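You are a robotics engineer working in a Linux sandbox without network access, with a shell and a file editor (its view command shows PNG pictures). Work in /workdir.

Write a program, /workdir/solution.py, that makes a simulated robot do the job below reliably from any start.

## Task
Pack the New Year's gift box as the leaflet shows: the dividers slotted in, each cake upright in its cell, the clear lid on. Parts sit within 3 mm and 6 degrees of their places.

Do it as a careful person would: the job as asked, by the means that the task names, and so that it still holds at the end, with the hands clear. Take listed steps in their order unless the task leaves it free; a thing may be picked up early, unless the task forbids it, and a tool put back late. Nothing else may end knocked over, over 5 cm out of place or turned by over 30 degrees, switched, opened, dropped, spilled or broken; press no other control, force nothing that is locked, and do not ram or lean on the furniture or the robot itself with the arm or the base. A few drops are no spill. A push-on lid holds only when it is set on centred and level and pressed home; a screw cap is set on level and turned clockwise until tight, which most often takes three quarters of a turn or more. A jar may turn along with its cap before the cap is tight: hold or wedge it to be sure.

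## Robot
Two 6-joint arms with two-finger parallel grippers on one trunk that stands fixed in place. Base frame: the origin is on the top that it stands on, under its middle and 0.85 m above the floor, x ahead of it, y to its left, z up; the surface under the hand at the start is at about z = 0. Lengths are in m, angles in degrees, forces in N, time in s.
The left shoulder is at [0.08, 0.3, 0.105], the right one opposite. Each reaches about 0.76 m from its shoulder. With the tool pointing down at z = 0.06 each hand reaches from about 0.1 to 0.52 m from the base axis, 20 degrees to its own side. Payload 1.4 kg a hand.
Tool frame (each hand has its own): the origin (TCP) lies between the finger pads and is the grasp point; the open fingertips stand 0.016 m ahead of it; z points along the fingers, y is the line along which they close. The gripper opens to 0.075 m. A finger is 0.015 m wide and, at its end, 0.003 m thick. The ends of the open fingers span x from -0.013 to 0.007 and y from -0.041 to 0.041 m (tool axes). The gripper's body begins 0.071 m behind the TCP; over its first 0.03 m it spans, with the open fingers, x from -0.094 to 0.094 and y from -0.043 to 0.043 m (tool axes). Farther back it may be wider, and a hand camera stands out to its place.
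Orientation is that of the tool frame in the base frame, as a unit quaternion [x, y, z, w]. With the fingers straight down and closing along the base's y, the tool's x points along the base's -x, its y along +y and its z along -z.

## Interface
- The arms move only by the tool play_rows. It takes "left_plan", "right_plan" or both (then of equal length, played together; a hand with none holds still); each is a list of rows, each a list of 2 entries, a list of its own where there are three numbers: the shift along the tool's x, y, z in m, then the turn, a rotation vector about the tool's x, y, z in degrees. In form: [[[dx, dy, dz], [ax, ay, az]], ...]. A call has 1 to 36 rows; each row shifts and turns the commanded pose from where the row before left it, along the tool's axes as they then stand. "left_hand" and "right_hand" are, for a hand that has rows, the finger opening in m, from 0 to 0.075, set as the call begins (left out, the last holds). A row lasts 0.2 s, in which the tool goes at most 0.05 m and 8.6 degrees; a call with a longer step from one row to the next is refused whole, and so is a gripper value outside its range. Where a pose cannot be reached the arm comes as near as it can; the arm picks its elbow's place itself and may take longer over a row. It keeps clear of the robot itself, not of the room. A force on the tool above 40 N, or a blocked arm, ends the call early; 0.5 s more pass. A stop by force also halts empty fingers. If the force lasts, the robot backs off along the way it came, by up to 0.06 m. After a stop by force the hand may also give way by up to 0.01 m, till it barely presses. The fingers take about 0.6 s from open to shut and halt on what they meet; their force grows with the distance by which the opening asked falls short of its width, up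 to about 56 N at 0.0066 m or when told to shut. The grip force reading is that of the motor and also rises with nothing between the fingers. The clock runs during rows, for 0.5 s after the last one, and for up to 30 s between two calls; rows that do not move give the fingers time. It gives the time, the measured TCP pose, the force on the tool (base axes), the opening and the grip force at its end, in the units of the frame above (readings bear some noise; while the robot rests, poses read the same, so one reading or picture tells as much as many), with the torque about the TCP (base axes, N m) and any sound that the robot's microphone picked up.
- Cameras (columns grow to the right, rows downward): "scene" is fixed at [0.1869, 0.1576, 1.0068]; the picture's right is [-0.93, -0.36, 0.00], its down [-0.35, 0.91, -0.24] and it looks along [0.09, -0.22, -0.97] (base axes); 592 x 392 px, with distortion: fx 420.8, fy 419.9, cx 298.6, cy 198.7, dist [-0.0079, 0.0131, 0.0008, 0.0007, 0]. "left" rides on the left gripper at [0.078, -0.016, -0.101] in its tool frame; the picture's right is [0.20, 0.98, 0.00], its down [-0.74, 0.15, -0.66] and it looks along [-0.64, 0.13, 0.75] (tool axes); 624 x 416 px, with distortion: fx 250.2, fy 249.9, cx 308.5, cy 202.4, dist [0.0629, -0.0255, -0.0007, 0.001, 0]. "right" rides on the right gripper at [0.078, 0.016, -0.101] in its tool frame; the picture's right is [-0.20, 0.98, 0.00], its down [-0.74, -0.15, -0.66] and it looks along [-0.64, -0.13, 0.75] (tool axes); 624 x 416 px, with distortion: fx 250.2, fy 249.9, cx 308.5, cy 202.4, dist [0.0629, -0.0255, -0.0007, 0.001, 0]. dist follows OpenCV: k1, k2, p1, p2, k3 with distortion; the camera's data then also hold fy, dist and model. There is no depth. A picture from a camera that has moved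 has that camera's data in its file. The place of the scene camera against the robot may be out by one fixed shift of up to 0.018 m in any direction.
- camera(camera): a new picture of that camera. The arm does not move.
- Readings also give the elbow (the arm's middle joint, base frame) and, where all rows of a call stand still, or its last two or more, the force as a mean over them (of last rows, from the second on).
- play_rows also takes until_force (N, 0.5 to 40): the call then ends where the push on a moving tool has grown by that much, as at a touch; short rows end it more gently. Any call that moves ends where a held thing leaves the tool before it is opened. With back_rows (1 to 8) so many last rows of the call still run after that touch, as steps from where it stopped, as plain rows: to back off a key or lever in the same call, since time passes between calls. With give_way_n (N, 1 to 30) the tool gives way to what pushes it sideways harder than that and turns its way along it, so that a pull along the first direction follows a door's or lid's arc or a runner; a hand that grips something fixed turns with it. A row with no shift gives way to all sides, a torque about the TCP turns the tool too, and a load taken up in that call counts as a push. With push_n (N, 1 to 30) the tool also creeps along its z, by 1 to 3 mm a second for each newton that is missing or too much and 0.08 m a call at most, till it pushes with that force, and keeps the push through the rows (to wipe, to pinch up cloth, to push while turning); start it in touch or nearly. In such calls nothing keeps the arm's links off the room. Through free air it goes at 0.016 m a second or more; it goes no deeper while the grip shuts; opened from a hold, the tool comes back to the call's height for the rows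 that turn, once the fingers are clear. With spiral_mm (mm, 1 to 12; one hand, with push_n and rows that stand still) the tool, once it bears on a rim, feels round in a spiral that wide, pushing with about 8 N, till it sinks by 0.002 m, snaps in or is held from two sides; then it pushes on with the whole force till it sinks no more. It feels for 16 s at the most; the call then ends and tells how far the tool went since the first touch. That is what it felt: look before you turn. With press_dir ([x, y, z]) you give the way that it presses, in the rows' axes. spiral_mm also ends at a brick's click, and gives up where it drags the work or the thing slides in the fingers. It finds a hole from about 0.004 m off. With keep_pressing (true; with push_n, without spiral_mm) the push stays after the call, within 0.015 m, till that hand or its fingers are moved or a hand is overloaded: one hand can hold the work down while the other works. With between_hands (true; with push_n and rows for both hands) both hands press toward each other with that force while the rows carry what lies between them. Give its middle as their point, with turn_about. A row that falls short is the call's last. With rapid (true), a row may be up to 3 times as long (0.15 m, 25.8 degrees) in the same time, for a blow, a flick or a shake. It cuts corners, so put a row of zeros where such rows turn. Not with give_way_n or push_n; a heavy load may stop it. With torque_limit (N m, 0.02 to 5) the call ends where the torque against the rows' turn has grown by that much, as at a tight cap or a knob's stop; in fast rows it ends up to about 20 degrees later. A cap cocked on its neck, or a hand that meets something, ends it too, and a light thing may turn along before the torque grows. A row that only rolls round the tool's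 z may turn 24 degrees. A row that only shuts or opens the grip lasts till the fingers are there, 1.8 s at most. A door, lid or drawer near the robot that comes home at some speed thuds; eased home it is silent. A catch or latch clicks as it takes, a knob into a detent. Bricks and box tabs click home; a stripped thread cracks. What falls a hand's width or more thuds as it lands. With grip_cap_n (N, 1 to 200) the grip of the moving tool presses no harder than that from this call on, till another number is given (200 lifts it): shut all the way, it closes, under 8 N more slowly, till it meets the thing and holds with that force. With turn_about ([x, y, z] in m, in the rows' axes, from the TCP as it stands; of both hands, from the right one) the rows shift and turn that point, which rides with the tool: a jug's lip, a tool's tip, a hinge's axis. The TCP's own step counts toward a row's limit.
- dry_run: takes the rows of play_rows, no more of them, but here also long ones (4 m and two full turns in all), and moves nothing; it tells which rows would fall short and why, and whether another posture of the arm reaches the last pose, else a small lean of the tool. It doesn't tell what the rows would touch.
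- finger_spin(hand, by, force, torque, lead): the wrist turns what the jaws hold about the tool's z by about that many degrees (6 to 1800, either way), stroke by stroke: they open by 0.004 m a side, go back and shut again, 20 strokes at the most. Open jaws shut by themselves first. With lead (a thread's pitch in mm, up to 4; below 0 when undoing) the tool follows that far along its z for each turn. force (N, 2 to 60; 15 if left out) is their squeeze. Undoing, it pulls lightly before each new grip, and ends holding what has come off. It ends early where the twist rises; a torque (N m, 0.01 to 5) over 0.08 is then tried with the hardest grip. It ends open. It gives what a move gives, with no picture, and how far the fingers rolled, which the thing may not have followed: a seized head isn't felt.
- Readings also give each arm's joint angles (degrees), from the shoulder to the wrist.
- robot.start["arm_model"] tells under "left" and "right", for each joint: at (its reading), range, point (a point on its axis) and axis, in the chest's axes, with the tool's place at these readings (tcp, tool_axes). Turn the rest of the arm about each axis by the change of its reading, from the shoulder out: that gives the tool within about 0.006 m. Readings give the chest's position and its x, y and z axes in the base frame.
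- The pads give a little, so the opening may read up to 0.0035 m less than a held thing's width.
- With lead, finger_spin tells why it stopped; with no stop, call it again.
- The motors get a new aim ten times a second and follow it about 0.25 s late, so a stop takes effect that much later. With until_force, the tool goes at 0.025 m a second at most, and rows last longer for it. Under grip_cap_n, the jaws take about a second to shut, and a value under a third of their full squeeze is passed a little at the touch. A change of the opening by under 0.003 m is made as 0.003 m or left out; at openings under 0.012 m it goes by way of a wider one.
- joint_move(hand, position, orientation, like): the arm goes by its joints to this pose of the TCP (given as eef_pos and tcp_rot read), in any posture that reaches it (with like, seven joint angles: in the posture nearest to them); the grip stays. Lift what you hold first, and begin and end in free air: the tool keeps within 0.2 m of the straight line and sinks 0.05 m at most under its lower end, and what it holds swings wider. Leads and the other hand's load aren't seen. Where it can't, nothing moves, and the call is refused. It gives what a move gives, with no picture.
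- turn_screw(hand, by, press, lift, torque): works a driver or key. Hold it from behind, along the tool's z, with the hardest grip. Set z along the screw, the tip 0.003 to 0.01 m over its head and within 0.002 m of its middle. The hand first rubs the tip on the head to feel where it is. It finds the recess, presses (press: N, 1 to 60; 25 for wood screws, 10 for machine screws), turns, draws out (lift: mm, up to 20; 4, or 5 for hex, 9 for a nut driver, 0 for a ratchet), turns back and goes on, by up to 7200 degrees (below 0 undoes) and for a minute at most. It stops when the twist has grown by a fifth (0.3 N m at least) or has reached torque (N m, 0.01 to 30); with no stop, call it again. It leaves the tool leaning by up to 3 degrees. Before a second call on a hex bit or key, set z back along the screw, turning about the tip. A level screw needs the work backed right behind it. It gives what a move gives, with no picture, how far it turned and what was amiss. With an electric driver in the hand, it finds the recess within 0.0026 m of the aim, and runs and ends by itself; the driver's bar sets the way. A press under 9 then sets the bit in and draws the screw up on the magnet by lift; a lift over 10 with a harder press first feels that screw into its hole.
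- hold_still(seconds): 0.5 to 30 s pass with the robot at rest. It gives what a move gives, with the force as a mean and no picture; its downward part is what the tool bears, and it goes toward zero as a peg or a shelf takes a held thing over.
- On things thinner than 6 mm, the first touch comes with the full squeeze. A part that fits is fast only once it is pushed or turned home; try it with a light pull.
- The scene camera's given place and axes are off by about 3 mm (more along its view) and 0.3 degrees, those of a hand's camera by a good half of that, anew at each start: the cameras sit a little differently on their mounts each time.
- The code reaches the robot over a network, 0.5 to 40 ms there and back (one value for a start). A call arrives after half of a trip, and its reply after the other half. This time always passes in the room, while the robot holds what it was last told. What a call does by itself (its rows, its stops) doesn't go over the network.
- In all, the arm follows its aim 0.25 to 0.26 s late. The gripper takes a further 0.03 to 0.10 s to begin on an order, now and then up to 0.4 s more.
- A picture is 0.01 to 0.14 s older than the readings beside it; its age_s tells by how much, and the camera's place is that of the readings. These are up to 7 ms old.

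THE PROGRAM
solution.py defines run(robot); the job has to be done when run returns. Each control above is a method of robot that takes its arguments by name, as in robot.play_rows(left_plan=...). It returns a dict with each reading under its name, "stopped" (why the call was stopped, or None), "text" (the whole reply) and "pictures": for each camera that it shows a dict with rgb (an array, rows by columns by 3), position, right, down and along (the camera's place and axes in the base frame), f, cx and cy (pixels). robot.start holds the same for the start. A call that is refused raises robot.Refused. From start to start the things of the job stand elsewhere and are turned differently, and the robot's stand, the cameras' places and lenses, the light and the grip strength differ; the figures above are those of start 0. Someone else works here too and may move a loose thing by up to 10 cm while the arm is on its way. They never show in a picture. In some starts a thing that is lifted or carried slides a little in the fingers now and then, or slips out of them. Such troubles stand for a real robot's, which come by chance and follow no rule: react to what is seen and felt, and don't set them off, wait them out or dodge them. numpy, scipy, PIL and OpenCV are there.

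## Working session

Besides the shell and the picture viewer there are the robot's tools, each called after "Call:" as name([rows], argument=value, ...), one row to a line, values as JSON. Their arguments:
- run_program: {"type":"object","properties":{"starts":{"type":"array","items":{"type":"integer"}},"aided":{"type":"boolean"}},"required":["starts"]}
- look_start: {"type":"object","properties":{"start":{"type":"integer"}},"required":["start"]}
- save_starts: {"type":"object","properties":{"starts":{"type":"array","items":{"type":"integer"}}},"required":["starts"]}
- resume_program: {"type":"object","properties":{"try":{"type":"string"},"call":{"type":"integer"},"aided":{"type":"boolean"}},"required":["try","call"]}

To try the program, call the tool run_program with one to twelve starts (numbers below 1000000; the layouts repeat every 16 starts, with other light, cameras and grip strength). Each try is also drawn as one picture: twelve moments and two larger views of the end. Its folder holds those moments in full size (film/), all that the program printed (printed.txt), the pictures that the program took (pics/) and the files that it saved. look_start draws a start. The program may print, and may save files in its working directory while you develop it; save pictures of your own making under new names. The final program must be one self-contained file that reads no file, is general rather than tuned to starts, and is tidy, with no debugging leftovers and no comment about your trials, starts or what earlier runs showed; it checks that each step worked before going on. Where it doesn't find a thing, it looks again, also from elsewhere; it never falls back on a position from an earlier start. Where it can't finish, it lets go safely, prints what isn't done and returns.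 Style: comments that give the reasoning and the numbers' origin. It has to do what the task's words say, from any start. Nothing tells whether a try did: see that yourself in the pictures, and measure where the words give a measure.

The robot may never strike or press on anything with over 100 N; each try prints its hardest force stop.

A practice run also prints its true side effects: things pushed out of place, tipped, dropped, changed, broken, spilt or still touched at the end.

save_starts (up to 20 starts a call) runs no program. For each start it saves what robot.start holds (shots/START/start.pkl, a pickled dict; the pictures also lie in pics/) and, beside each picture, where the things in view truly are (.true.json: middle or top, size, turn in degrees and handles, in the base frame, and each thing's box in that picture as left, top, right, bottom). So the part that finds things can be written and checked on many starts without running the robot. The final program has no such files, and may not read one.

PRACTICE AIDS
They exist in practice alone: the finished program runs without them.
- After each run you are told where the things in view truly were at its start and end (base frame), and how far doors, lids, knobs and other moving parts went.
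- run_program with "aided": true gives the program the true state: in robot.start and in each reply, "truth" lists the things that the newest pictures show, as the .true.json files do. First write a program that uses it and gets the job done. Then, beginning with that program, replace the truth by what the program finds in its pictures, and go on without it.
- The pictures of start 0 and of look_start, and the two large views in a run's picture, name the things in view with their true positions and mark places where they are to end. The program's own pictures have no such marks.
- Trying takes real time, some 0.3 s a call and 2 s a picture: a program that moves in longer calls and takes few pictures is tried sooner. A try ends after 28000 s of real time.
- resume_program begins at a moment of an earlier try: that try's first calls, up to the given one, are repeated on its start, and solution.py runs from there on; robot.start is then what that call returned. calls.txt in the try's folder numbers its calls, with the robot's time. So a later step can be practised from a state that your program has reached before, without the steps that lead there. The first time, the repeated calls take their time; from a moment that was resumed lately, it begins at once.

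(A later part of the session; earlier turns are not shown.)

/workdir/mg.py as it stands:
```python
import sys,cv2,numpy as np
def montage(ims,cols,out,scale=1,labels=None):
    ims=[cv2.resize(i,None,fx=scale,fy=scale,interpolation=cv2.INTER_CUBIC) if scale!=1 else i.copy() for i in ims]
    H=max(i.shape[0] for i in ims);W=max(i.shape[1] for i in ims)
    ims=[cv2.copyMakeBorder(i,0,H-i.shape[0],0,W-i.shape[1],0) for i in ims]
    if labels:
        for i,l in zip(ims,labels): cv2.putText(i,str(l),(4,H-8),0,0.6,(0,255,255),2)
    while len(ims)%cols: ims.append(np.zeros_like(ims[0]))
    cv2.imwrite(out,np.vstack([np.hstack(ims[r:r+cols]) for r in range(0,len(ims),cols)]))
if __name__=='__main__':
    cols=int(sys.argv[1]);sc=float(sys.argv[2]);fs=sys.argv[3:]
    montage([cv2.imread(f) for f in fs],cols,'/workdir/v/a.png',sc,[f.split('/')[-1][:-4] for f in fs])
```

Call:
run_program(starts=[734112,58241,912306,400019,263780,17733,845622,99047,671208,350905,128474,506363], aided=true)

```text
start 734112: the program ran to its end; ended at 576 s after 465 calls; force stops 0; side effects: none; picture: runs/048_start734112/film.png
truly, at the start (base frame, m): long divider middle [0.434, -0.23, 0.025], turned -101.0 degrees; short divider middle [0.403, -0.224, 0.025], turned -101.0 degrees; short divider middle [0.371, -0.218, 0.025], turned -101.0 degrees; short divider middle [0.34, -0.211, 0.025], turned -101.0 degrees; green tea cake middle [0.278, 0.082, 0.03], turned -11.0 degrees; canele middle [0.416, 0.119, 0.03], turned -11.0 degrees; strawberry cake middle [0.476, -0.274, 0.03], turned -11.0 degrees; canele middle [0.353, 0.132, 0.03], turned -11.0 degrees; canele middle [0.404, 0.057, 0.03], turned -11.0 degrees; strawberry cake middle [0.29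, 0.144, 0.03], turned -11.0 degrees; canele middle [0.341, 0.07, 0.03], turned -11.0 degrees; green tea cake middle [0.492, -0.196, 0.03], turned -11.0 degrees; gift box lid middle [0.503, 0.001, 0.044], turned -101.0 degrees; shop scale tare button middle [0.456, 0.25, 0.064], slid to -0.0 (shut 0.0, open 0.002); rusk pouch middle [0.288, -0.405, 0.011], turned -103.0 degrees; gift box middle [0.261, -0.18, 0.025], turned -101.0 degrees
truly, at the end (base frame, m): long divider middle [0.259, -0.18, 0.03], turned -101.0 degrees; short divider middle [0.25, -0.224, 0.03], turned 169.0 degrees; short divider middle [0.259, -0.181, 0.03], turned 169.0 degrees; short divider middle [0.268, -0.138, 0.03], turned 169.0 degrees; green tea cake middle [0.225, -0.241, 0.035], turned -101.0 degrees; canele middle [0.234, -0.199, 0.035], turned -54.0 degrees; strawberry cake middle [0.276, -0.207, 0.035], turned 10.0 degrees; canele middle [0.251, -0.112, 0.035], turned -70.0 degrees; canele middle [0.268, -0.249, 0.035], turned -68.0 degrees; strawberry cake middle [0.242, -0.155, 0.035], turned -20.0 degrees; canele middle [0.285, -0.163, 0.035], turned -33.0 degrees; green tea cake middle [0.293, -0.12, 0.035], turned 14.0 degrees; gift box lid middle [0.26, -0.181, 0.049], turned -101.0 degrees; rusk pouch middle [0.288, -0.405, 0.011], turned -103.0 degrees; rusk pouch middle [0.266, -0.518, 0.011], turned -98.0 degrees; gift box middle [0.259, -0.181, 0.025], turned -101.0 degrees
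truly, parts that move: shop scale tare button slides from 0 (shut) to 2 (open) mm: -0 at the start, -0 to -0 on the way, -0 at the end
324 take no 9

start 58241: the program ran to its end; ended at 538 s after 441 calls; force stops 0; side effects: none; picture: runs/048_start58241/film.png
truly, at the start (base frame, m): long divider middle [0.441, -0.178, 0.025], turned -96.0 degrees; short divider middle [0.409, -0.175, 0.025], turned -96.0 degrees; short divider middle [0.377, -0.171, 0.025], turned -96.0 degrees; short divider middle [0.345, -0.168, 0.025], turned -96.0 degrees; green tea cake middle [0.257, 0.119, 0.03], turned -6.0 degrees; canele middle [0.391, 0.168, 0.03], turned -6.0 degrees; strawberry cake middle [0.487, -0.218, 0.03], turned -6.0 degrees; canele middle [0.327, 0.175, 0.03], turned -6.0 degrees; canele middle [0.384, 0.105, 0.03], turned -6.0 degrees; strawberry cake middle [0.263, 0.181, 0.03], turned -6.0 degrees; canele middle [0.321, 0.112, 0.03], turned -6.0 degrees; green tea cake middle [0.495, -0.139, 0.03], turned -6.0 degrees; gift box lid middle [0.488, 0.058, 0.044], turned -96.0 degrees; shop scale tare button middle [0.418, 0.302, 0.064], slid to -0.0 (shut 0.0, open 0.002); rusk pouch middle [0.311, -0.366, 0.011], turned -98.0 degrees; shop scale middle [0.568, 0.346, 0.21], turned -96.0 degrees
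truly, at the end (base frame, m): long divider middle [0.262, -0.145, 0.03], turned -96.0 degrees; short divider middle [0.257, -0.189, 0.03], turned 174.0 degrees; short divider middle [0.262, -0.145, 0.03], turned 174.0 degrees; short divider middle [0.266, -0.102, 0.03], turned 174.0 degrees; green tea cake middle [0.291, -0.081, 0.035], turned -23.0 degrees; canele middle [0.239, -0.165, 0.035], turned -78.0 degrees; strawberry cake middle [0.281, -0.169, 0.035], turned 15.0 degrees; canele middle [0.247, -0.077, 0.035], turned -45.0 degrees; canele middle [0.277, -0.213, 0.035], turned -35.0 degrees; strawberry cake middle [0.242, -0.121, 0.035], turned -43.0 degrees; canele middle [0.286, -0.125, 0.035], turned -27.0 degrees; green tea cake middle [0.234, -0.209, 0.035], turned -23.0 degrees; gift box lid middle [0.262, -0.144, 0.049], turned -96.0 degrees; rusk pouch middle [0.311, -0.366, 0.011], turned -98.0 degrees; rusk pouch middle [0.299, -0.48, 0.011], turned -93.0 degrees; shop scale tare button middle [0.418, 0.302, 0.064], slid to -0.0 (shut 0.0, open 0.002)
truly, parts that move: shop scale tare button slides from 0 (shut) to 2 (open) mm: -0 at the start, -0 to -0 on the way, -0 at the end

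start 912306: the program ran to its end; ended at 542 s after 433 calls; force stops 0; side effects: none; picture: runs/048_start912306/film.png
truly, at the start (base frame, m): long divider middle [0.45, -0.169, 0.025], turned -95.0 degrees; short divider middle [0.418, -0.167, 0.025], turned -95.0 degrees; short divider middle [0.387, -0.164, 0.025], turned -95.0 degrees; short divider middle [0.355, -0.161, 0.025], turned -95.0 degrees; green tea cake middle [0.261, 0.124, 0.03], turned -5.0 degrees; canele middle [0.394, 0.176, 0.03], turned -5.0 degrees; strawberry cake middle [0.497, -0.208, 0.03], turned -5.0 degrees; canele middle [0.33, 0.181, 0.03], turned -5.0 degrees; canele middle [0.388, 0.113, 0.03], turned -5.0 degrees; strawberry cake middle [0.266, 0.187, 0.03], turned -5.0 degrees; canele middle [0.325, 0.119, 0.03], turned -5.0 degrees; green tea cake middle [0.504, -0.129, 0.03], turned -5.0 degrees; gift box lid middle [0.493, 0.068, 0.044], turned -95.0 degrees; shop scale tare button middle [0.419, 0.31, 0.064], slid to -0.0 (shut 0.0, open 0.002); rusk pouch middle [0.325, -0.359, 0.011], turned -97.0 degrees; shop scale middle [0.567, 0.358, 0.21], turned -95.0 degrees
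truly, at the end (base frame, m): long divider middle [0.271, -0.14, 0.03], turned -95.0 degrees; short divider middle [0.267, -0.183, 0.03], turned 175.0 degrees; short divider middle [0.271, -0.14, 0.03], turned 175.0 degrees; short divider middle [0.274, -0.096, 0.03], turned 175.0 degrees; green tea cake middle [0.298, -0.075, 0.035], turned -22.0 degrees; canele middle [0.247, -0.16, 0.035], turned -78.0 degrees; strawberry cake middle [0.291, -0.162, 0.035], turned 15.0 degrees; canele middle [0.256, -0.072, 0.035], turned -44.0 degrees; canele middle [0.288, -0.207, 0.035], turned -35.0 degrees; strawberry cake middle [0.251, -0.117, 0.035], turned -40.0 degrees; canele middle [0.295, -0.117, 0.035], turned -30.0 degrees; green tea cake middle [0.245, -0.203, 0.035], turned -22.0 degrees; gift box lid middle [0.272, -0.139, 0.049], turned -95.0 degrees; rusk pouch middle [0.325, -0.359, 0.011], turned -97.0 degrees; rusk pouch middle [0.315, -0.474, 0.011], turned -92.0 degrees; shop scale tare button middle [0.419, 0.31, 0.064], slid to -0.0 (shut 0.0, open 0.002)
truly, parts that move: shop scale tare button slides from 0 (shut) to 2 (open) mm: -0 at the start, -0 to -0 on the way, -0 at the end

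start 400019: the program ran to its end; ended at 570 s after 454 calls; force stops 0; side effects: none; picture: runs/048_start400019/film.png
truly, at the start (base frame, m): long divider middle [0.449, -0.171, 0.025], turned -95.0 degrees; short divider middle [0.417, -0.168, 0.025], turned -95.0 degrees; short divider middle [0.385, -0.165, 0.025], turned -95.0 degrees; short divider middle [0.353, -0.163, 0.025], turned -95.0 degrees; green tea cake middle [0.259, 0.123, 0.03], turned -5.0 degrees; canele middle [0.392, 0.174, 0.03], turned -5.0 degrees; strawberry cake middle [0.495, -0.21, 0.03], turned -5.0 degrees; canele middle [0.328, 0.18, 0.03], turned -5.0 degrees; canele middle [0.387, 0.111, 0.03], turned -5.0 degrees; strawberry cake middle [0.265, 0.185, 0.03], turned -5.0 degrees; canele middle [0.323, 0.117, 0.03], turned -5.0 degrees; green tea cake middle [0.502, -0.13, 0.03], turned -5.0 degrees; gift box lid middle [0.491, 0.066, 0.044], turned -95.0 degrees; shop scale tare button middle [0.417, 0.309, 0.064], slid to -0.0 (shut 0.0, open 0.002); rusk pouch middle [0.323, -0.361, 0.011], turned -97.0 degrees; shop scale middle [0.565, 0.356, 0.21], turned -95.0 degrees
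truly, at the end (base frame, m): long divider middle [0.27, -0.142, 0.03], turned -95.0 degrees; short divider middle [0.266, -0.186, 0.03], turned 175.0 degrees; short divider middle [0.269, -0.141, 0.03], turned 175.0 degrees; short divider middle [0.273, -0.098, 0.03], turned 175.0 degrees; green tea cake middle [0.297, -0.077, 0.035], turned -22.0 degrees; canele middle [0.247, -0.163, 0.035], turned -76.0 degrees; strawberry cake middle [0.289, -0.165, 0.035], turned 15.0 degrees; canele middle [0.254, -0.074, 0.035], turned -43.0 degrees; canele middle [0.285, -0.209, 0.035], turned -66.0 degrees; strawberry cake middle [0.25, -0.117, 0.035], turned -66.0 degrees; canele middle [0.293, -0.121, 0.035], turned -26.0 degrees; green tea cake middle [0.243, -0.205, 0.035], turned -23.0 degrees; gift box lid middle [0.271, -0.143, 0.049], turned -95.0 degrees; rusk pouch middle [0.323, -0.361, 0.011], turned -97.0 degrees; rusk pouch middle [0.313, -0.475, 0.011], turned -92.0 degrees; shop scale tare button middle [0.417, 0.309, 0.064], slid to -0.0 (shut 0.0, open 0.002)
truly, parts that move: shop scale tare button slides from 0 (shut) to 2 (open) mm: -0 at the start, -0 to -0 on the way, -0 at the end
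234 take no 7

start 263780: the program ran to its end; ended at 684 s after 566 calls; force stops 0; side effects: none; picture: runs/048_start263780/film.png
truly, at the start (base frame, m): long divider middle [0.476, -0.107, 0.025], turned -87.0 degrees; short divider middle [0.444, -0.108, 0.025], turned -87.0 degrees; short divider middle [0.412, -0.11, 0.025], turned -87.0 degrees; short divider middle [0.38, -0.112, 0.025], turned -87.0 degrees; green tea cake middle [0.247, 0.157, 0.03], turned 3.0 degrees; canele middle [0.371, 0.227, 0.03], turned 3.0 degrees; strawberry cake middle [0.528, -0.139, 0.03], turned 3.0 degrees; canele middle [0.307, 0.223, 0.03], turned 3.0 degrees; canele middle [0.375, 0.164, 0.03], turned 3.0 degrees; strawberry cake middle [0.243, 0.22, 0.03], turned 3.0 degrees; canele middle [0.311, 0.161, 0.03], turned 3.0 degrees; green tea cake middle [0.523, -0.059, 0.03], turned 3.0 degrees; gift box lid middle [0.484, 0.134, 0.044], turned -87.0 degrees; shop scale tare button middle [0.377, 0.364, 0.064], slid to -0.0 (shut 0.0, open 0.002); rusk pouch middle [0.378, -0.313, 0.011], turned -89.0 degrees; rusk pouch middle [0.384, -0.427, 0.011], turned -84.0 degrees
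truly, at the end (base frame, m): long divider middle [0.295, -0.103, 0.03], turned -87.0 degrees; short divider middle [0.297, -0.147, 0.03], turned -177.0 degrees; short divider middle [0.295, -0.102, 0.03], turned -177.0 degrees; short divider middle [0.292, -0.059, 0.03], turned -177.0 degrees; green tea cake middle [0.314, -0.036, 0.035], turned -11.0 degrees; canele middle [0.275, -0.126, 0.035], turned -59.0 degrees; strawberry cake middle [0.319, -0.123, 0.035], turned 18.0 degrees; canele middle [0.269, -0.037, 0.035], turned -39.0 degrees; canele middle [0.321, -0.168, 0.035], turned -35.0 degrees; strawberry cake middle [0.271, -0.081, 0.035], turned -60.0 degrees; canele middle [0.315, -0.079, 0.035], turned -24.0 degrees; green tea cake middle [0.277, -0.17, 0.035], turned 7.0 degrees; gift box lid middle [0.295, -0.103, 0.049], turned -86.0 degrees; shop scale tare button middle [0.377, 0.364, 0.064], slid to -0.0 (shut 0.0, open 0.002); rusk pouch middle [0.378, -0.313, 0.011], turned -89.0 degrees; rusk pouch middle [0.384, -0.427, 0.011], turned -84.0 degrees
truly, parts that move: shop scale tare button slides from 0 (shut) to 2 (open) mm: -0 at the start, -0 to -0 on the way, -0 at the end
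32 slot_in no 0
44 slot_in no 0
54 slot_in no 0
66 slot_in no 0
80 slot_in no 0
92 slot_in no 0
92 put no 0
101 set_down no 0
455 take no 10

start 17733: the program ran to its end; ended at 530 s after 423 calls; force stops 0; side effects: none; picture: runs/048_start17733/film.png
truly, at the start (base frame, m): long divider middle [0.477, -0.09, 0.025], turned -86.0 degrees; short divider middle [0.445, -0.092, 0.025], turned -86.0 degrees; short divider middle [0.413, -0.095, 0.025], turned -86.0 degrees; short divider middle [0.381, -0.097, 0.025], turned -86.0 degrees; green tea cake middle [0.244, 0.17, 0.03], turned 4.0 degrees; canele middle [0.367, 0.242, 0.03], turned 4.0 degrees; strawberry cake middle [0.529, -0.122, 0.03], turned 4.0 degrees; canele middle [0.303, 0.237, 0.03], turned 4.0 degrees; canele middle [0.372, 0.179, 0.03], turned 4.0 degrees; strawberry cake middle [0.239, 0.233, 0.03], turned 4.0 degrees; canele middle [0.308, 0.175, 0.03], turned 4.0 degrees; green tea cake middle [0.523, -0.042, 0.03], turned 4.0 degrees; gift box lid middle [0.482, 0.151, 0.044], turned -86.0 degrees; shop scale tare button middle [0.371, 0.379, 0.064], slid to -0.0 (shut 0.0, open 0.002); rusk pouch middle [0.382, -0.297, 0.011], turned -88.0 degrees; rusk pouch middle [0.39, -0.412, 0.011], turned -83.0 degrees
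truly, at the end (base frame, m): long divider middle [0.295, -0.09, 0.03], turned -86.0 degrees; short divider middle [0.298, -0.133, 0.03], turned 4.0 degrees; short divider middle [0.295, -0.089, 0.03], turned -176.0 degrees; short divider middle [0.292, -0.045, 0.03], turned -176.0 degrees; green tea cake middle [0.313, -0.022, 0.035], turned -13.0 degrees; canele middle [0.276, -0.113, 0.035], turned -74.0 degrees; strawberry cake middle [0.319, -0.109, 0.035], turned 19.0 degrees; canele middle [0.269, -0.025, 0.035], turned -40.0 degrees; canele middle [0.322, -0.154, 0.035], turned -36.0 degrees; strawberry cake middle [0.272, -0.069, 0.035], turned -12.0 degrees; canele middle [0.315, -0.065, 0.035], turned -26.0 degrees; green tea cake middle [0.279, -0.156, 0.035], turned 8.0 degrees; gift box lid middle [0.296, -0.089, 0.049], turned -86.0 degrees; shop scale tare button middle [0.371, 0.379, 0.064], slid to -0.0 (shut 0.0, open 0.002); rusk pouch middle [0.39, -0.412, 0.011], turned -83.0 degrees; rusk pouch middle [0.382, -0.297, 0.011], turned -88.0 degrees
truly, parts that move: shop scale tare button slides from 0 (shut) to 2 (open) mm: -0 at the start, -0 to -0 on the way, -0 at the end

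start 845622: the program ran to its end; ended at 576 s after 467 calls; force stops 0; side effects: none; picture: runs/048_start845622/film.png
truly, at the start (base frame, m): long divider middle [0.439, -0.192, 0.025], turned -98.0 degrees; short divider middle [0.408, -0.187, 0.025], turned -98.0 degrees; short divider middle [0.376, -0.183, 0.025], turned -98.0 degrees; short divider middle [0.344, -0.179, 0.025], turned -98.0 degrees; green tea cake middle [0.264, 0.11, 0.03], turned -8.0 degrees; canele middle [0.399, 0.156, 0.03], turned -8.0 degrees; strawberry cake middle [0.484, -0.233, 0.03], turned -8.0 degrees; canele middle [0.336, 0.164, 0.03], turned -8.0 degrees; canele middle [0.391, 0.093, 0.03], turned -8.0 degrees; strawberry cake middle [0.272, 0.173, 0.03], turned -8.0 degrees; canele middle [0.327, 0.102, 0.03], turned -8.0 degrees; green tea cake middle [0.495, -0.154, 0.03], turned -8.0 degrees; gift box lid middle [0.493, 0.043, 0.044], turned -98.0 degrees; shop scale tare button middle [0.43, 0.289, 0.064], slid to -0.0 (shut 0.0, open 0.002); rusk pouch middle [0.305, -0.376, 0.011], turned -100.0 degrees; shop scale middle [0.581, 0.329, 0.21], turned -98.0 degrees
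truly, at the end (base frame, m): long divider middle [0.262, -0.154, 0.03], turned -98.0 degrees; short divider middle [0.255, -0.197, 0.03], turned 172.0 degrees; short divider middle [0.261, -0.154, 0.03], turned 172.0 degrees; short divider middle [0.267, -0.11, 0.03], turned 172.0 degrees; green tea cake middle [0.231, -0.216, 0.035], turned -70.0 degrees; canele middle [0.238, -0.174, 0.035], turned -79.0 degrees; strawberry cake middle [0.279, -0.179, 0.035], turned 15.0 degrees; canele middle [0.249, -0.085, 0.035], turned -45.0 degrees; canele middle [0.274, -0.223, 0.035], turned -63.0 degrees; strawberry cake middle [0.243, -0.128, 0.035], turned -69.0 degrees; canele middle [0.285, -0.136, 0.035], turned -27.0 degrees; green tea cake middle [0.291, -0.091, 0.035], turned 18.0 degrees; gift box lid middle [0.261, -0.155, 0.049], turned -98.0 degrees; rusk pouch middle [0.305, -0.376, 0.011], turned -100.0 degrees; rusk pouch middle [0.289, -0.489, 0.011], turned -95.0 degrees; shop scale tare button middle [0.43, 0.289, 0.064], slid to -0.0 (shut 0.0, open 0.002)
truly, parts that move: shop scale tare button slides from 0 (shut) to 2 (open) mm: -0 at the start, -0 to -0 on the way, -0 at the end

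start 99047: the program ran to its end; ended at 547 s after 443 calls; force stops 0; side effects: none; picture: runs/048_start99047/film.png
truly, at the start (base frame, m): long divider middle [0.447, -0.179, 0.025], turned -98.0 degrees; short divider middle [0.416, -0.175, 0.025], turned -98.0 degrees; short divider middle [0.384, -0.17, 0.025], turned -98.0 degrees; short divider middle [0.352, -0.166, 0.025], turned -98.0 degrees; green tea cake middle [0.272, 0.123, 0.03], turned -8.0 degrees; canele middle [0.408, 0.169, 0.03], turned -8.0 degrees; strawberry cake middle [0.492, -0.22, 0.03], turned -8.0 degrees; canele middle [0.344, 0.177, 0.03], turned -8.0 degrees; canele middle [0.399, 0.106, 0.03], turned -8.0 degrees; strawberry cake middle [0.281, 0.186, 0.03], turned -8.0 degrees; canele middle [0.336, 0.115, 0.03], turned -8.0 degrees; green tea cake middle [0.503, -0.141, 0.03], turned -8.0 degrees; gift box lid middle [0.501, 0.056, 0.044], turned -98.0 degrees; shop scale tare button middle [0.439, 0.301, 0.064], slid to -0.0 (shut 0.0, open 0.002); rusk pouch middle [0.313, -0.363, 0.011], turned -100.0 degrees; shop scale middle [0.59, 0.342, 0.21], turned -98.0 degrees
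truly, at the end (base frame, m): long divider middle [0.27, -0.141, 0.03], turned -98.0 degrees; short divider middle [0.263, -0.185, 0.03], turned 172.0 degrees; short divider middle [0.27, -0.141, 0.03], turned 172.0 degrees; short divider middle [0.275, -0.097, 0.03], turned 172.0 degrees; green tea cake middle [0.301, -0.078, 0.035], turned -25.0 degrees; canele middle [0.246, -0.161, 0.035], turned -81.0 degrees; strawberry cake middle [0.288, -0.165, 0.035], turned 14.0 degrees; canele middle [0.258, -0.072, 0.035], turned -47.0 degrees; canele middle [0.284, -0.209, 0.035], turned -36.0 degrees; strawberry cake middle [0.251, -0.116, 0.035], turned -46.0 degrees; canele middle [0.294, -0.122, 0.035], turned -35.0 degrees; green tea cake middle [0.239, -0.203, 0.035], turned -24.0 degrees; gift box lid middle [0.271, -0.14, 0.049], turned -98.0 degrees; rusk pouch middle [0.313, -0.363, 0.011], turned -100.0 degrees; rusk pouch middle [0.297, -0.476, 0.011], turned -95.0 degrees; shop scale tare button middle [0.439, 0.301, 0.064], slid to -0.0 (shut 0.0, open 0.002)
truly, parts that move: shop scale tare button slides from 0 (shut) to 2 (open) mm: -0 at the start, -0 to -0 on the way, -0 at the end

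start 671208: the program ran to its end; ended at 607 s after 522 calls; force stops 0; side effects: none; picture: runs/048_start671208/film.png
truly, at the start (base frame, m): long divider middle [0.48, -0.06, 0.025], turned -83.0 degrees; short divider middle [0.448, -0.064, 0.025], turned -83.0 degrees; short divider middle [0.417, -0.068, 0.025], turned -83.0 degrees; short divider middle [0.385, -0.072, 0.025], turned -83.0 degrees; green tea cake middle [0.234, 0.188, 0.03], turned 7.0 degrees; canele middle [0.354, 0.266, 0.03], turned 7.0 degrees; strawberry cake middle [0.534, -0.089, 0.03], turned 7.0 degrees; canele middle [0.29, 0.258, 0.03], turned 7.0 degrees; canele middle [0.361, 0.203, 0.03], turned 7.0 degrees; strawberry cake middle [0.226, 0.25, 0.03], turned 7.0 degrees; canele middle [0.298, 0.196, 0.03], turned 7.0 degrees; green tea cake middle [0.524, -0.009, 0.03], turned 7.0 degrees; gift box lid middle [0.473, 0.181, 0.044], turned -83.0 degrees; rusk pouch middle [0.396, -0.272, 0.011], turned -85.0 degrees; shop scale tare button middle [0.35, 0.403, 0.064], slid to -0.0 (shut 0.0, open 0.002); rusk pouch middle [0.41, -0.386, 0.011], turned -80.0 degrees
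truly, at the end (base frame, m): long divider middle [0.299, -0.068, 0.03], turned -83.0 degrees; short divider middle [0.304, -0.112, 0.03], turned 7.0 degrees; short divider middle [0.299, -0.069, 0.03], turned -173.0 degrees; short divider middle [0.293, -0.025, 0.03], turned -173.0 degrees; green tea cake middle [0.312, 0.001, 0.035], turned -11.0 degrees; canele middle [0.28, -0.092, 0.035], turned -46.0 degrees; strawberry cake middle [0.324, -0.086, 0.035], turned 23.0 degrees; canele middle [0.268, -0.003, 0.035], turned -40.0 degrees; canele middle [0.33, -0.131, 0.035], turned -32.0 degrees; strawberry cake middle [0.274, -0.049, 0.035], turned -60.0 degrees; canele middle [0.317, -0.042, 0.035], turned -22.0 degrees; green tea cake middle [0.286, -0.136, 0.035], turned 12.0 degrees; gift box lid middle [0.3, -0.068, 0.049], turned -82.0 degrees; shop scale tare button middle [0.35, 0.403, 0.064], slid to -0.0 (shut 0.0, open 0.002); rusk pouch middle [0.41, -0.386, 0.011], turned -80.0 degrees; rusk pouch middle [0.396, -0.272, 0.011], turned -85.0 degrees
truly, parts that move: shop scale tare button slides from 0 (shut) to 2 (open) mm: -0 at the start, -0 to -0 on the way, -0 at the end

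start 350905: the program ran to its end; ended at 538 s after 432 calls; force stops 0; side effects: none; picture: runs/048_start350905/film.png
truly, at the start (base frame, m): long divider middle [0.478, -0.089, 0.025], turned -85.0 degrees; short divider middle [0.446, -0.092, 0.025], turned -85.0 degrees; short divider middle [0.414, -0.094, 0.025], turned -85.0 degrees; short divider middle [0.382, -0.097, 0.025], turned -85.0 degrees; green tea cake middle [0.241, 0.168, 0.03], turned 5.0 degrees; canele middle [0.364, 0.242, 0.03], turned 5.0 degrees; strawberry cake middle [0.53, -0.12, 0.03], turned 5.0 degrees; canele middle [0.3, 0.236, 0.03], turned 5.0 degrees; canele middle [0.369, 0.179, 0.03], turned 5.0 degrees; strawberry cake middle [0.236, 0.231, 0.03], turned 5.0 degrees; canele middle [0.305, 0.173, 0.03], turned 5.0 degrees; green tea cake middle [0.524, -0.04, 0.03], turned 5.0 degrees; gift box lid middle [0.48, 0.152, 0.044], turned -85.0 degrees; shop scale tare button middle [0.366, 0.378, 0.064], slid to -0.0 (shut 0.0, open 0.002); rusk pouch middle [0.386, -0.298, 0.011], turned -87.0 degrees; rusk pouch middle [0.395, -0.412, 0.011], turned -82.0 degrees
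truly, at the end (base frame, m): long divider middle [0.296, -0.09, 0.03], turned -85.0 degrees; short divider middle [0.299, -0.134, 0.03], turned -175.0 degrees; short divider middle [0.296, -0.091, 0.03], turned -175.0 degrees; short divider middle [0.292, -0.047, 0.03], turned -175.0 degrees; green tea cake middle [0.312, -0.021, 0.035], turned -10.0 degrees; canele middle [0.276, -0.113, 0.035], turned -71.0 degrees; strawberry cake middle [0.32, -0.11, 0.035], turned 21.0 degrees; canele middle [0.27, -0.025, 0.035], turned -37.0 degrees; canele middle [0.325, -0.156, 0.035], turned -34.0 degrees; strawberry cake middle [0.274, -0.07, 0.035], turned -57.0 degrees; canele middle [0.317, -0.065, 0.035], turned -20.0 degrees; green tea cake middle [0.281, -0.158, 0.035], turned 9.0 degrees; gift box lid middle [0.297, -0.091, 0.049], turned -85.0 degrees; shop scale tare button middle [0.366, 0.378, 0.064], slid to -0.0 (shut 0.0, open 0.002); rusk pouch middle [0.395, -0.412, 0.011], turned -82.0 degrees; rusk pouch middle [0.386, -0.298, 0.011], turned -87.0 degrees
truly, parts that move: shop scale tare button slides from 0 (shut) to 2 (open) mm: -0 at the start, -0 to -0 on the way, -0 at the end

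start 128474: the program ran to its end; ended at 618 s after 446 calls; force stops 0; side effects: none; picture: runs/048_start128474/film.png
truly, at the start (base frame, m): long divider middle [0.473, -0.108, 0.025], turned -87.0 degrees; short divider middle [0.441, -0.11, 0.025], turned -87.0 degrees; short divider middle [0.409, -0.111, 0.025], turned -87.0 degrees; short divider middle [0.377, -0.113, 0.025], turned -87.0 degrees; green tea cake middle [0.243, 0.156, 0.03], turned 3.0 degrees; canele middle [0.368, 0.226, 0.03], turned 3.0 degrees; strawberry cake middle [0.525, -0.14, 0.03], turned 3.0 degrees; canele middle [0.304, 0.222, 0.03], turned 3.0 degrees; canele middle [0.371, 0.163, 0.03], turned 3.0 degrees; strawberry cake middle [0.24, 0.219, 0.03], turned 3.0 degrees; canele middle [0.307, 0.159, 0.03], turned 3.0 degrees; green tea cake middle [0.52, -0.06, 0.03], turned 3.0 degrees; gift box lid middle [0.481, 0.133, 0.044], turned -87.0 degrees; shop scale tare button middle [0.373, 0.362, 0.064], slid to -0.0 (shut 0.0, open 0.002); rusk pouch middle [0.375, -0.314, 0.011], turned -89.0 degrees; rusk pouch middle [0.382, -0.428, 0.011], turned -84.0 degrees
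truly, at the end (base frame, m): long divider middle [0.291, -0.104, 0.03], turned -87.0 degrees; short divider middle [0.293, -0.148, 0.03], turned -177.0 degrees; short divider middle [0.291, -0.104, 0.03], turned -177.0 degrees; short divider middle [0.289, -0.06, 0.03], turned -177.0 degrees; green tea cake middle [0.31, -0.035, 0.035], turned -9.0 degrees; canele middle [0.271, -0.127, 0.035], turned -73.0 degrees; strawberry cake middle [0.314, -0.124, 0.035], turned 19.0 degrees; canele middle [0.265, -0.037, 0.035], turned -39.0 degrees; canele middle [0.317, -0.169, 0.035], turned -35.0 degrees; strawberry cake middle [0.268, -0.081, 0.035], turned -35.0 degrees; canele middle [0.312, -0.08, 0.035], turned -24.0 degrees; green tea cake middle [0.273, -0.171, 0.035], turned 7.0 degrees; gift box lid middle [0.293, -0.105, 0.049], turned -87.0 degrees; shop scale tare button middle [0.373, 0.362, 0.064], slid to -0.0 (shut 0.0, open 0.002); rusk pouch middle [0.382, -0.428, 0.011], turned -84.0 degrees; rusk pouch middle [0.375, -0.314, 0.011], turned -89.0 degrees
truly, parts that move: shop scale tare button slides from 0 (shut) to 2 (open) mm: -0 at the start, -0 to -0 on the way, -0 at the end; ticket drawer slides from 0 (shut) to 360 (open) mm: 0 at the start, 0 to 0 on the way, 0 at the end

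start 506363: the program ran to its end; ended at 553 s after 443 calls; force stops 0; side effects: none; picture: runs/048_start506363/film.png
truly, at the start (base frame, m): long divider middle [0.47, -0.089, 0.025], turned -87.0 degrees; short divider middle [0.438, -0.091, 0.025], turned -87.0 degrees; short divider middle [0.406, -0.093, 0.025], turned -87.0 degrees; short divider middle [0.374, -0.095, 0.025], turned -87.0 degrees; green tea cake middle [0.24, 0.173, 0.03], turned 3.0 degrees; canele middle [0.364, 0.244, 0.03], turned 3.0 degrees; strawberry cake middle [0.522, -0.121, 0.03], turned 3.0 degrees; canele middle [0.3, 0.24, 0.03], turned 3.0 degrees; canele middle [0.368, 0.181, 0.03], turned 3.0 degrees; strawberry cake middle [0.236, 0.236, 0.03], turned 3.0 degrees; canele middle [0.304, 0.177, 0.03], turned 3.0 degrees; green tea cake middle [0.517, -0.042, 0.03], turned 3.0 degrees; gift box lid middle [0.478, 0.151, 0.044], turned -87.0 degrees; shop scale tare button middle [0.369, 0.38, 0.064], slid to -0.0 (shut 0.0, open 0.002); rusk pouch middle [0.373, -0.296, 0.011], turned -89.0 degrees; rusk pouch middle [0.38, -0.41, 0.011], turned -84.0 degrees
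truly, at the end (base frame, m): long divider middle [0.289, -0.086, 0.03], turned -87.0 degrees; short divider middle [0.291, -0.131, 0.03], turned -177.0 degrees; short divider middle [0.288, -0.087, 0.03], turned -177.0 degrees; short divider middle [0.286, -0.043, 0.03], turned -177.0 degrees; green tea cake middle [0.306, -0.018, 0.035], turned -13.0 degrees; canele middle [0.269, -0.11, 0.035], turned -74.0 degrees; strawberry cake middle [0.311, -0.107, 0.035], turned 20.0 degrees; canele middle [0.263, -0.022, 0.035], turned -41.0 degrees; canele middle [0.316, -0.151, 0.035], turned -36.0 degrees; strawberry cake middle [0.265, -0.064, 0.035], turned -62.0 degrees; canele middle [0.309, -0.063, 0.035], turned -26.0 degrees; green tea cake middle [0.27, -0.154, 0.035], turned 9.0 degrees; gift box lid middle [0.289, -0.087, 0.049], turned -86.0 degrees; shop scale tare button middle [0.369, 0.38, 0.064], slid to -0.0 (shut 0.0, open 0.002); rusk pouch middle [0.38, -0.41, 0.011], turned -84.0 degrees; rusk pouch middle [0.373, -0.296, 0.011], turned -89.0 degrees
truly, parts that move: shop scale tare button slides from 0 (shut) to 2 (open) mm: -0 at the start, -0 to -0 on the way, -0 at the end
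```

```bash
cd /workdir && python3 dev/check.py 048; python3 dev/replay.py 048_start263780 12 135 | cut -c1-170 | grep -v "fingers\|> "
```

```text
048_start128474 446 OK  l1.0 s1.0 s1.0 s1.1 g1.1 g1.1 s0.2 s1.2 c0.2 c1.4 c1.4 c1.2 L2.8
048_start17733 423 OK  l1.0 s0.1 s0.0 s0.1 g0.8 g1.4 s0.7 s0.6 c0.7 c0.8 c0.6 c1.5 L1.0
048_start263780 566 OK  l0.0 s0.7 s1.0 s0.3 g0.5 g0.5 s1.2 s1.5 c1.2 c0.6 c1.4 c0.8 L0.0
048_start350905 432 OK  l0.0 s0.8 s1.0 s0.9 g1.3 g1.2 s0.2 s1.8 c1.5 c2.5 c2.0 c0.8 L1.4
048_start400019 454 OK  l1.0 s1.2 s1.0 s1.2 g0.7 g0.7 s1.0 s0.2 c0.8 c1.2 c0.7 c2.2 L2.2
048_start506363 443 OK  l1.0 s1.0 s1.0 s1.3 g1.1 g1.1 s0.2 s1.2 c0.2 c2.6 c0.9 c2.0 L1.4
048_start58241 441 OK  l0.0 s1.0 s0.0 s0.5 g0.7 g1.0 s0.6 s0.5 c0.5 c0.1 c0.1 c1.3 L1.0
048_start671208 522 OK  l0.0 s0.9 s1.0 s0.5 g1.1 g0.8 s1.3 s0.5 c1.9 c1.1 c2.4 c0.5 L1.0
048_start734112 465 OK  l1.0 s0.6 s0.0 s0.6 g0.5 g0.6 s0.4 s0.4 c0.6 c1.0 c1.0 c1.0 L1.0
048_start845622 467 OK  l0.0 s1.2 s1.0 s1.0 g2.1 g0.3 s1.7 s1.2 c2.0 c0.8 c0.7 c1.5 L1.4
048_start912306 433 OK  l1.0 s1.2 s1.0 s0.2 g0.7 g1.7 s0.8 s1.8 c2.0 c0.9 c1.3 c1.0 L1.0
048_start99047 443 OK  l0.0 s1.2 s0.0 s1.0 g0.7 g0.3 s1.1 s0.3 c0.9 c1.5 c0.8 c1.5 L1.4
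13 thing True [179.8 -14.3 -0.1 0 0 89.9] T [180.5 -14.5 0 ] tilt 0 59/68 68/68 189/197 150/150 211/212 74/95 149/155
14 go r z61 miss [0.5 1 1.8 -0.4 0.1 -0.2]
15 thing True [179.7 -14.6 0.1 0 0 89.9] T [180.5 -14.5 0 ] tilt 0 72/90 147/151
16 go r z43 miss [-0.8 -0.2 -2.2 -0 -0 0.1]
17 thing True [179.6 -14.7 -0 0 0 89.9] T [180.5 -14.5 0 ] tilt 0 67/82 133/142
18 go r z43 miss [0.4 0.6 0.9 -0.2 0.1 0.2]
19 thing True [179.6 -14.7 -0 0 0 89.9] T [180.5 -14.5 0 ] tilt 0 66/81 140/149
22 go r z72 miss [-1.3 -1.7 -2.4 0.3 -0.1 -0.1]
23 load True box [180.8 -13.6 32.6 -0.2 -0.5 89.7] held [-16 0.1 36.8] T [181.5 -13.5 32 ] tilt 1 78/98 58/61 58/61
24 go r z98 miss [0.5 1.1 1 -0.1 -0 0 ]
26 load True box [-1.1 -2.6 58 0.2 0.1 89.9] held [-15.9 0.1 36.8] T [-1.1 -1.9 57 ] tilt 1 198/211 60/61 60/61
27 go r z81 miss [0.9 0.1 -1 0 0.2 0.2]
28 load True box [-0.2 -0.7 42.6 0.1 -4.8 89.9] held [-16 0.1 36.8] T [-1.1 -0.9 35 ] tilt 5 212/218 60/61 60/61
29 go r z67 miss [-1.4 1.3 -2.9 -0.2 -0.1 -0.1]
30 load True box [-1.2 0.5 31 -0.2 -4.1 90.2] held [-16 0.2 36.7] T [-1.1 -0.9 27 ] tilt 2 212/218 56/57 58/59
31 go r z58 miss [-5.4 -0.5 -6 0.6 -1.1 0.1]
32 load True box [-0.3 -0.1 21.8 -0.4 2.7 89.8] held [-14.3 0.1 38.4] T [-0.1 -1 15 ] tilt 4 208/213 49/55 57/57
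32 < lower False
32 < slot_in False
33 load True box [-0.4 -0.3 21.8 -0.4 2.9 89.7] held [-14.1 0.2 38.3] T [-0.1 -1 15 ] tilt 4 210/213 57/57 57/57
34 go r z90 miss [0.2 0.4 0.8 -0.1 -0.1 -0.1]
35 load True box [-1 -1 45.6 -0.2 3 90 ] held [-13.8 0.2 38.2] T [-2 -0.9 39 ] tilt 4 206/212 61/61 61/61
36 go r z104 miss [0.6 0.9 -0.6 0.1 -0.1 -0 ]
38 load True box [-0.9 -2.1 61 -0.2 0.2 90.1] held [-13.8 0.1 38.2] T [-2.2 -2.9 59 ] tilt 1 202/209 61/61 61/61
39 go r z81 miss [1.3 -0.5 -0.2 0 0.5 0 ]
40 load True box [0.4 -1 40.8 -0.1 -4.5 90 ] held [-13.7 0.1 38.2] T [-0.2 -3 35 ] tilt 4 213/220 61/61 61/61
42 load True box [0.4 0.1 41.1 -0.2 -4.7 90.1] held [-13.8 0.1 38.2] T [-0.1 -2 35 ] tilt 4 214/220 61/61 61/61
43 go r z67 miss [-1.5 0.6 -5.5 -0 0.3 0 ]
44 load True box [-0.7 -0.4 32.8 -0 -4.7 89.9] held [-14.2 0.2 38.2] T [-1.2 -2.9 27 ] tilt 3 195/211 56/56 55/55
44 < lower False
44 < slot_in False
45 load True box [-0.7 -0.4 32.8 -0.1 -4.7 89.9] held [-14.2 0.2 38.2] T [-1.2 -2.9 27 ] tilt 3 196/212 56/56 55/55
46 go r z86 miss [0.5 0.2 0.4 -0.2 0 0.1]
47 load True box [-1.3 -1.1 46.4 0.2 -4.5 90 ] held [-13.9 0.1 38.2] T [-2.2 -2.9 41 ] tilt 3 213/219 61/61 61/61
48 go r z104 miss [-0.3 -0.1 -0.8 0.5 -0.2 -0.1]
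50 load True box [0.8 0 61.4 -0 -0.5 89.9] held [-13.9 0.1 38.2] T [-0.1 -1 59 ] tilt 1 201/206 61/61 61/61
51 go r z81 miss [1.3 0.7 0.4 -0 0.2 0.1]
52 load True box [-1 -0.2 40.7 0 -4.8 90 ] held [-13.9 0.1 38.2] T [-1.1 -1.9 35 ] tilt 3 212/221 61/61 61/61
53 go r z66 miss [-1.4 1.1 -4.9 -0.1 0.2 0.2]
54 load True box [-1.5 -0.5 32.6 0.2 -4.8 89.8] held [-14.2 0.1 38.2] T [-2.2 -2.9 27 ] tilt 3 196/215 55/55 55/55
54 < lower False
54 < slot_in False
55 load True box [-1.5 -0.6 32.6 0.1 -4.8 89.8] held [-14.2 0.1 38.2] T [-2.2 -2.9 27 ] tilt 3 201/215 54/54 54/54
56 go r z86 miss [0.9 0.7 0.4 -0.3 0.1 0.2]
57 load True box [-2.5 -1.6 45.7 0.5 -4.5 89.7] held [-13.9 0.1 38.2] T [-3.2 -3.8 40 ] tilt 3 215/220 60/61 60/60
58 go r z104 miss [-1.1 -0.2 -1.9 0.2 -0.1 -0.1]
60 load True box [-0.1 -0.2 62.6 -0 -0.3 90.2] held [-13.9 0.1 38.2] T [-1.1 -1.9 59 ] tilt 2 200/206 59/61 60/60
61 go r z81 miss [0.6 -0.1 -1.3 -0.1 0.3 -0.1]
62 load True box [0.1 -0.7 42.5 0 -4.7 90.1] held [-13.7 0 38.2] T [-0.2 -3 37 ] tilt 3 211/222 60/60 60/60
64 load True box [-0.1 0.6 42.8 0 -5.1 90.1] held [-13.9 0.1 38.2] T [-1.1 -1.9 36 ] tilt 3 210/219 59/60 60/60
65 go r z66 miss [-2.2 1.5 -5.1 -0.4 -0 0.1]
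66 load True box [-2 0.2 33 0.4 -5.1 90 ] held [-14.2 0.1 38.2] T [-2.1 -1.9 27 ] tilt 3 195/211 55/55 55/55
66 < lower False
66 < slot_in False
67 load True box [-2 0.1 33 0.4 -5.1 90 ] held [-14.2 0.1 38.2] T [-2.1 -1.9 27 ] tilt 3 198/212 55/55 55/55
68 go r z86 miss [1.2 0.8 1.5 -0.3 0.2 0.1]
69 load True box [-2.8 -0.7 44.4 0.6 -4.7 90 ] held [-13.8 0.1 38.2] T [-3.2 -2.8 39 ] tilt 3 216/221 60/61 60/60
70 go r z104 miss [-0.7 -0.3 -0.6 0.2 -0.2 -0.2]
72 load True box [-1.1 -1 62.1 -0.1 -0.3 90.1] held [-13.8 0.1 38.2] T [-2.1 -1.9 58 ] tilt 2 203/207 59/60 60/60
73 go r z81 miss [1.8 -0.5 1.6 -0.2 0.4 -0 ]
74 load True box [0.5 -0.5 39.3 0.1 -4.7 90.1] held [-13.7 0 38.2] T [-0.1 -2 34 ] tilt 3 196/214 60/60 60/60
76 load True box [0.4 0.8 39.6 0.1 -5 90.1] held [-13.8 0 38.2] T [-0.1 -1 34 ] tilt 3 202/213 60/61 60/60
77 go r z66 miss [-2.2 -0.1 -3.8 -0.1 -0 0 ]
78 load True box [-0.2 1.3 31.9 0.2 -5.1 89.9] held [-14.5 0.1 38.2] T [-0.1 -2 27 ] tilt 2 180/198 55/56 56/57
79 go r z57 miss [-6.2 -1.3 -9.7 0.7 -1.8 0.6]
80 load True box [1.6 -0.4 28.3 -0.3 -1.8 89.2] held [-13.8 0.1 38.2] T [1.9 -2.1 27 ] tilt 1 196/212 55/55 55/55
80 < lower False
80 < slot_in False
81 load True box [1.7 -0.4 28.3 -0.3 -1.8 89.2] held [-13.8 0.1 38.2] T [1.9 -2.1 27 ] tilt 1 197/212 55/55 55/55
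82 go r z88 miss [-0.5 -0.1 -0 -0.4 0.1 -0 ]
83 load True box [1.5 -1 46.9 0.1 -1.6 89.2] held [-13.5 0.1 38.2] T [0.9 -2 45 ] tilt 1 211/215 61/61 60/60
84 go r z98 miss [-0.3 -0.7 -0.5 0.2 -0.1 -0 ]
86 load True box [0.3 0.3 55.5 0.3 -0.1 90.2] held [-13.4 0.1 38.2] T [-0.1 -1 51 ] tilt 2 204/208 61/61 60/60
87 go r z81 miss [0.5 -0.8 2 -0.1 0.2 -0.2]
88 load True box [0.6 1.2 39.6 -0 -4.9 90.2] held [-13.5 0 38.2] T [-0.1 -1 34 ] tilt 3 190/212 61/61 60/60
89 go r z66 miss [-2 0.9 -3.2 -0.1 -0.1 -0.1]
90 load True box [-0.9 1 30.8 0 -3.8 89.9] held [-13.5 0.1 38.5] T [-1.1 -1.9 27 ] tilt 1 179/201 55/58 59/60
91 go r z57 miss [-7.1 0.5 -7.7 0.6 -1.1 -0 ]
92 load True box [-0.5 0.7 26.3 -0.5 -0.8 89.8] held [-13.3 0.1 38.5] T [-1.1 -0.9 22 ] tilt 2 192/208 57/57 57/57
92 < lower False
92 < slot_in False
92 < put False
93 go r z88 miss [-0.1 -0.1 0.5 -0.3 0.1 0 ]
94 load True box [-0.7 0.2 46.4 -0.2 -0.6 89.9] held [-13.1 0 38.5] T [-1.1 -0.9 42 ] tilt 2 211/216 59/60 60/60
95 go r z97 miss [-0.1 0.7 -1.4 0.2 -0.1 -0.2]
97 load True box [178.4 -13.5 56.8 -0.4 -0.4 90.2] held [-12.9 0 38.5] T [178.4 -15.4 52 ] tilt 2 76/95 58/60 59/60
98 go r z63 miss [1 -0.4 1.1 0.3 0 -0.2]
99 load True box [180 -15.3 20 -0.4 0.2 90 ] held [-13 0 38.6] T [180.4 -16.5 15 ] tilt 3 71/86 56/60 58/60
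100 go r z40 miss [-6.1 -0.1 -9.1 0.2 -0.8 -0.3]
101 load True box [180 -12.3 10.4 -0.4 -1.1 90.1] held [-12.7 0 38.6] T [180.4 -15.5 10 ] tilt 1 60/78 58/60 60/61
101 < lower False
102 load True box [180 -12.3 10.5 -0.4 -1.1 90.1] held [-12.7 0 38.6] T [180.4 -15.5 10 ] tilt 1 61/78 58/60 60/61
103 go r z71 miss [2.7 1.8 2.9 -0.3 -0.1 0.3]
104 load True box [177.8 -14.1 25.9 0.1 -1.1 89.9] held [-12.5 0 38.5] T [178.4 -15.4 25 ] tilt 0 72/90 58/60 58/61
105 go r z92 miss [-0.1 -1 0.3 0.2 -0 -0.1]
107 load True box [180 -14.4 51.1 0.1 -0.2 90 ] held [-12.5 0 38.5] T [180.4 -15.5 49 ] tilt 1 75/95 60/60 60/60
108 go r z64 miss [1.5 0.2 2.3 -0.2 0.1 0.2]
109 load True box [179 -15.7 18.3 0.3 0.3 89.8] held [-12.4 0 38.5] T [179.4 -16.4 16 ] tilt 1 71/86 59/60 60/61
110 go r z41 miss [-1.5 0.5 -1.2 -0.2 -0.2 0.2]
111 load True box [179.4 -13.4 1.6 0.1 -0.3 89.8] held [-12.7 -0 38.5] T [179.5 -13.4 0 ] tilt 1 41/73 55/60 56/60
114 go r z72 miss [1.1 0.4 2.3 -0.1 0 0 ]
115 go r z115 miss [-1 -0.7 -2 0.5 -0.2 -0.3]
120 thing True [179.5 -12.1 -0 0 0 89.8] T [179.6 -12.4 0 ] tilt 0 75/93 156/161
121 go r z61 miss [0.3 1.7 4.7 -0.4 0.1 0.3]
122 thing True [179.3 -12.5 0 0 0 89.8] T [179.6 -12.4 0 ] tilt 0 71/90 153/156
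123 go r z61 miss [0.5 1.2 2 -0.4 0.1 0.2]
124 thing True [179.5 -12.7 0 0 0 89.7] T [179.6 -12.4 0 ] tilt 0 74/92 145/154
125 go r z43 miss [-0.3 1.3 -0.1 -0.2 0.2 0.1]
126 thing True [179.3 -12.7 0 0 0 89.7] T [179.6 -12.4 0 ] tilt 0 63/81 147/151
129 go r z74 miss [1.2 1.7 2.3 -0.5 0.2 0.1]
130 load True box [176.9 -12.7 27.6 0.5 -0.1 89.7] held [-14.8 0.1 38.1] T [177.5 -13.3 27 ] tilt 0 82/100 60/63 60/63
131 go r z100 miss [-1.1 -1.6 -1.9 0.4 -0.1 -0.1]
133 load True box [-0.9 -0.1 56.3 -0.3 0.3 89.9] held [-14.7 0.1 38.2] T [-1 0.1 55 ] tilt 1 191/206 62/63 62/63
134 go r z83 miss [-0.4 -0.1 -1.2 -0.1 0.2 -0.2]
135 load True box [-0.5 0.7 43.1 0.1 -5 90.2] held [-14.7 0.1 38.1] T [-1.1 -0.9 35 ] tilt 5 208/214 62/63 61/63
```

```bash
cd /workdir && (python3 dev/replay.py 048_start128474 418 446 | cut -c1-170 | grep -v "> " > /tmp/a.txt &) ; python3 dev/replay.py 048_start400019 430 454 | cut -c1-170 | grep -v "> "; sleep 5; echo; cat /tmp/a.txt
```

```text
430 go l z136 miss [-0.6 0.3 0.5 -0 0 -0 ]
432 load True box [-2.9 -0 54.6 0.2 0.8 -0.1] held [30 -0.2 62.9] T [-4 -0.3 52 ] tilt 2 34/39 86/99 80/98
434 load True box [-2.1 -0.5 54.6 0.1 0.5 -0.5] held [29.8 -0.2 62.9] T [-4 -0.3 52 ] tilt 1 32/38 89/98 89/98
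436 load True box [-1.3 0.3 54.5 0.5 0.2 -0.2] held [29.9 -0.2 62.9] T [-2.1 0.8 53 ] tilt 1 36/40 91/98 89/98
437 go l z117 miss [0.8 -0.1 0.1 -0.1 0.2 0.2]
438 load True box [-0.8 1.3 36.4 0.7 0.4 0.1] held [30.6 -0 62.5] T [-1.1 0.9 35 ] tilt 1 45/51 80/87 77/85
439 load True box [-0.6 1 36.4 0.6 0.3 -0.1] held [30.3 -0.1 62.7] T [-1.1 0.9 35 ] tilt 1 44/52 80/86 78/85
440 go l z99 miss [1.3 0.3 0.5 -0.1 0.2 0.1]
441 load True box [-0.2 0.6 18.2 0 -0.3 0 ] held [30.1 0.1 62.6] T [-1.1 0.9 18 ] tilt 0 50/62 68/73 67/71
442 go l z88 miss [1.2 -0.3 -0.1 -0 0 0.1]
443 load True box [-0.4 0.6 8.4 0.2 -0.1 0.1] held [30.1 0.4 62.5] T [-1.1 0.9 8 ] tilt 1 62/78 62/66 62/67
444 load True box [-0.5 0.6 8.5 0.2 -0.2 0.1] held [30.2 0.4 62.5] T [-1.1 0.9 8 ] tilt 1 59/77 62/66 61/65
445 go l z82 miss [-3 -0.9 -1 0 -0.7 -0.2]
446 load True box [1.8 -2.8 4.8 -0.9 -0.6 -0.4] held [29.8 0.2 62.5] T [1.2 -1.9 5 ] tilt 0 72/83 37/39 34/39
448 fingers (38.0,) 37.8 0.1
449 go l z115 miss [1.1 -0.2 2.3 0 0 0 ]
450 thing True [1 -1.5 4.8 0 0 -0.1] T [1.2 -1.9 5 ] tilt 0 39/52 54/62
451 go l z132 miss [-1.5 -0.5 -1.5 0.2 -0.3 -0.1]
452 thing True [1.1 -1.4 4.8 0 0 -0.1] T [1.2 -1.9 5 ] tilt 0 35/46 52/61

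418 go l z112 miss [1.3 -0.9 1.5 0.2 0.2 -0 ]
419 load True box [199 227.1 28.2 0.4 0.5 -0 ] held [26.5 0 66 ] T [199.1 226.9 30 ] tilt 0 36/41 107/121 107/122
420 go l z138 miss [0.3 -0.5 -0.4 -0.1 -0 -0 ]
422 load True box [-2.1 1 56 0.5 0.4 -0.5] held [27 -0 65.5] T [-2 -0.9 56 ] tilt 0 44/53 84/92 84/92
423 go l z132 miss [1.2 0.2 2.6 -0.1 0.4 -0.3]
424 load True box [-0.3 0.1 47.3 0.2 0.2 0.3] held [26.9 -0 65.5] T [-0.1 -1 47 ] tilt 0 44/53 85/94 85/94
425 go l z119 miss [1.2 0.2 2 -0.1 0.5 -0.1]
426 load True box [0.2 0.7 34.6 0.3 0.2 0.1] held [26.9 -0.1 65.5] T [1 -0.1 34 ] tilt 0 49/58 72/81 73/82
427 load True box [0.2 0.7 34.6 0.4 0.2 0.1] held [26.9 -0.1 65.5] T [1 -0.1 34 ] tilt 0 51/60 72/82 72/81
428 go l z101 miss [1.7 -0.6 2.4 -0 0.6 -0 ]
429 load True box [-1.8 1.7 16.4 0.7 0.2 0.1] held [27.5 -0.5 64.7] T [0 0 15.] tilt 0 51/57 74/88 76/89
430 go l z89 miss [1.3 -0.3 1.6 0.2 0.4 -0.2]
431 load True box [-1.5 0.6 6.2 0.5 0.5 0.1] held [27.8 -0.4 64.5] T [-0.1 -1 5 ] tilt 0 40/55 73/91 72/92
432 load True box [-1.5 0.6 6.2 0.5 0.5 0.1] held [27.8 -0.4 64.4] T [-0.1 -1 5 ] tilt 0 40/57 73/91 72/92
434 load True box [-1.5 0.8 6.3 0.5 0.5 0.1] held [28 -0.7 64.2] T [0.9 -1.1 5 ] tilt 0 37/58 74/91 72/91
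436 load True box [-1.5 0.9 6.4 0.6 0.5 0.1] held [28.1 -0.7 64.2] T [0.9 -1.1 5 ] tilt 0 37/55 73/91 71/91
438 load True box [0.2 0.5 6.2 0.4 0 0.1] held [27.5 -0.3 64.8] T [0.9 -1.1 5 ] tilt 0 40/56 70/86 77/93
439 go l z83 miss [-2.2 -0.2 -2.9 0.1 -0.4 0.2]
440 load True box [0.2 -0.8 5.5 -0.2 0.2 0 ] held [28 -0.9 64.5] T [1.9 -2.1 5 ] tilt 0 51/61 55/76 63/79
442 fingers (37.8,) 37.9 0.1
443 go l z117 miss [-0.2 -0.3 -0.6 0 -0.1 -0 ]
444 thing True [0.8 -1 5.1 0 0 0.3] T [1.9 -2.1 5 ] tilt 0 48/68 66/76
```

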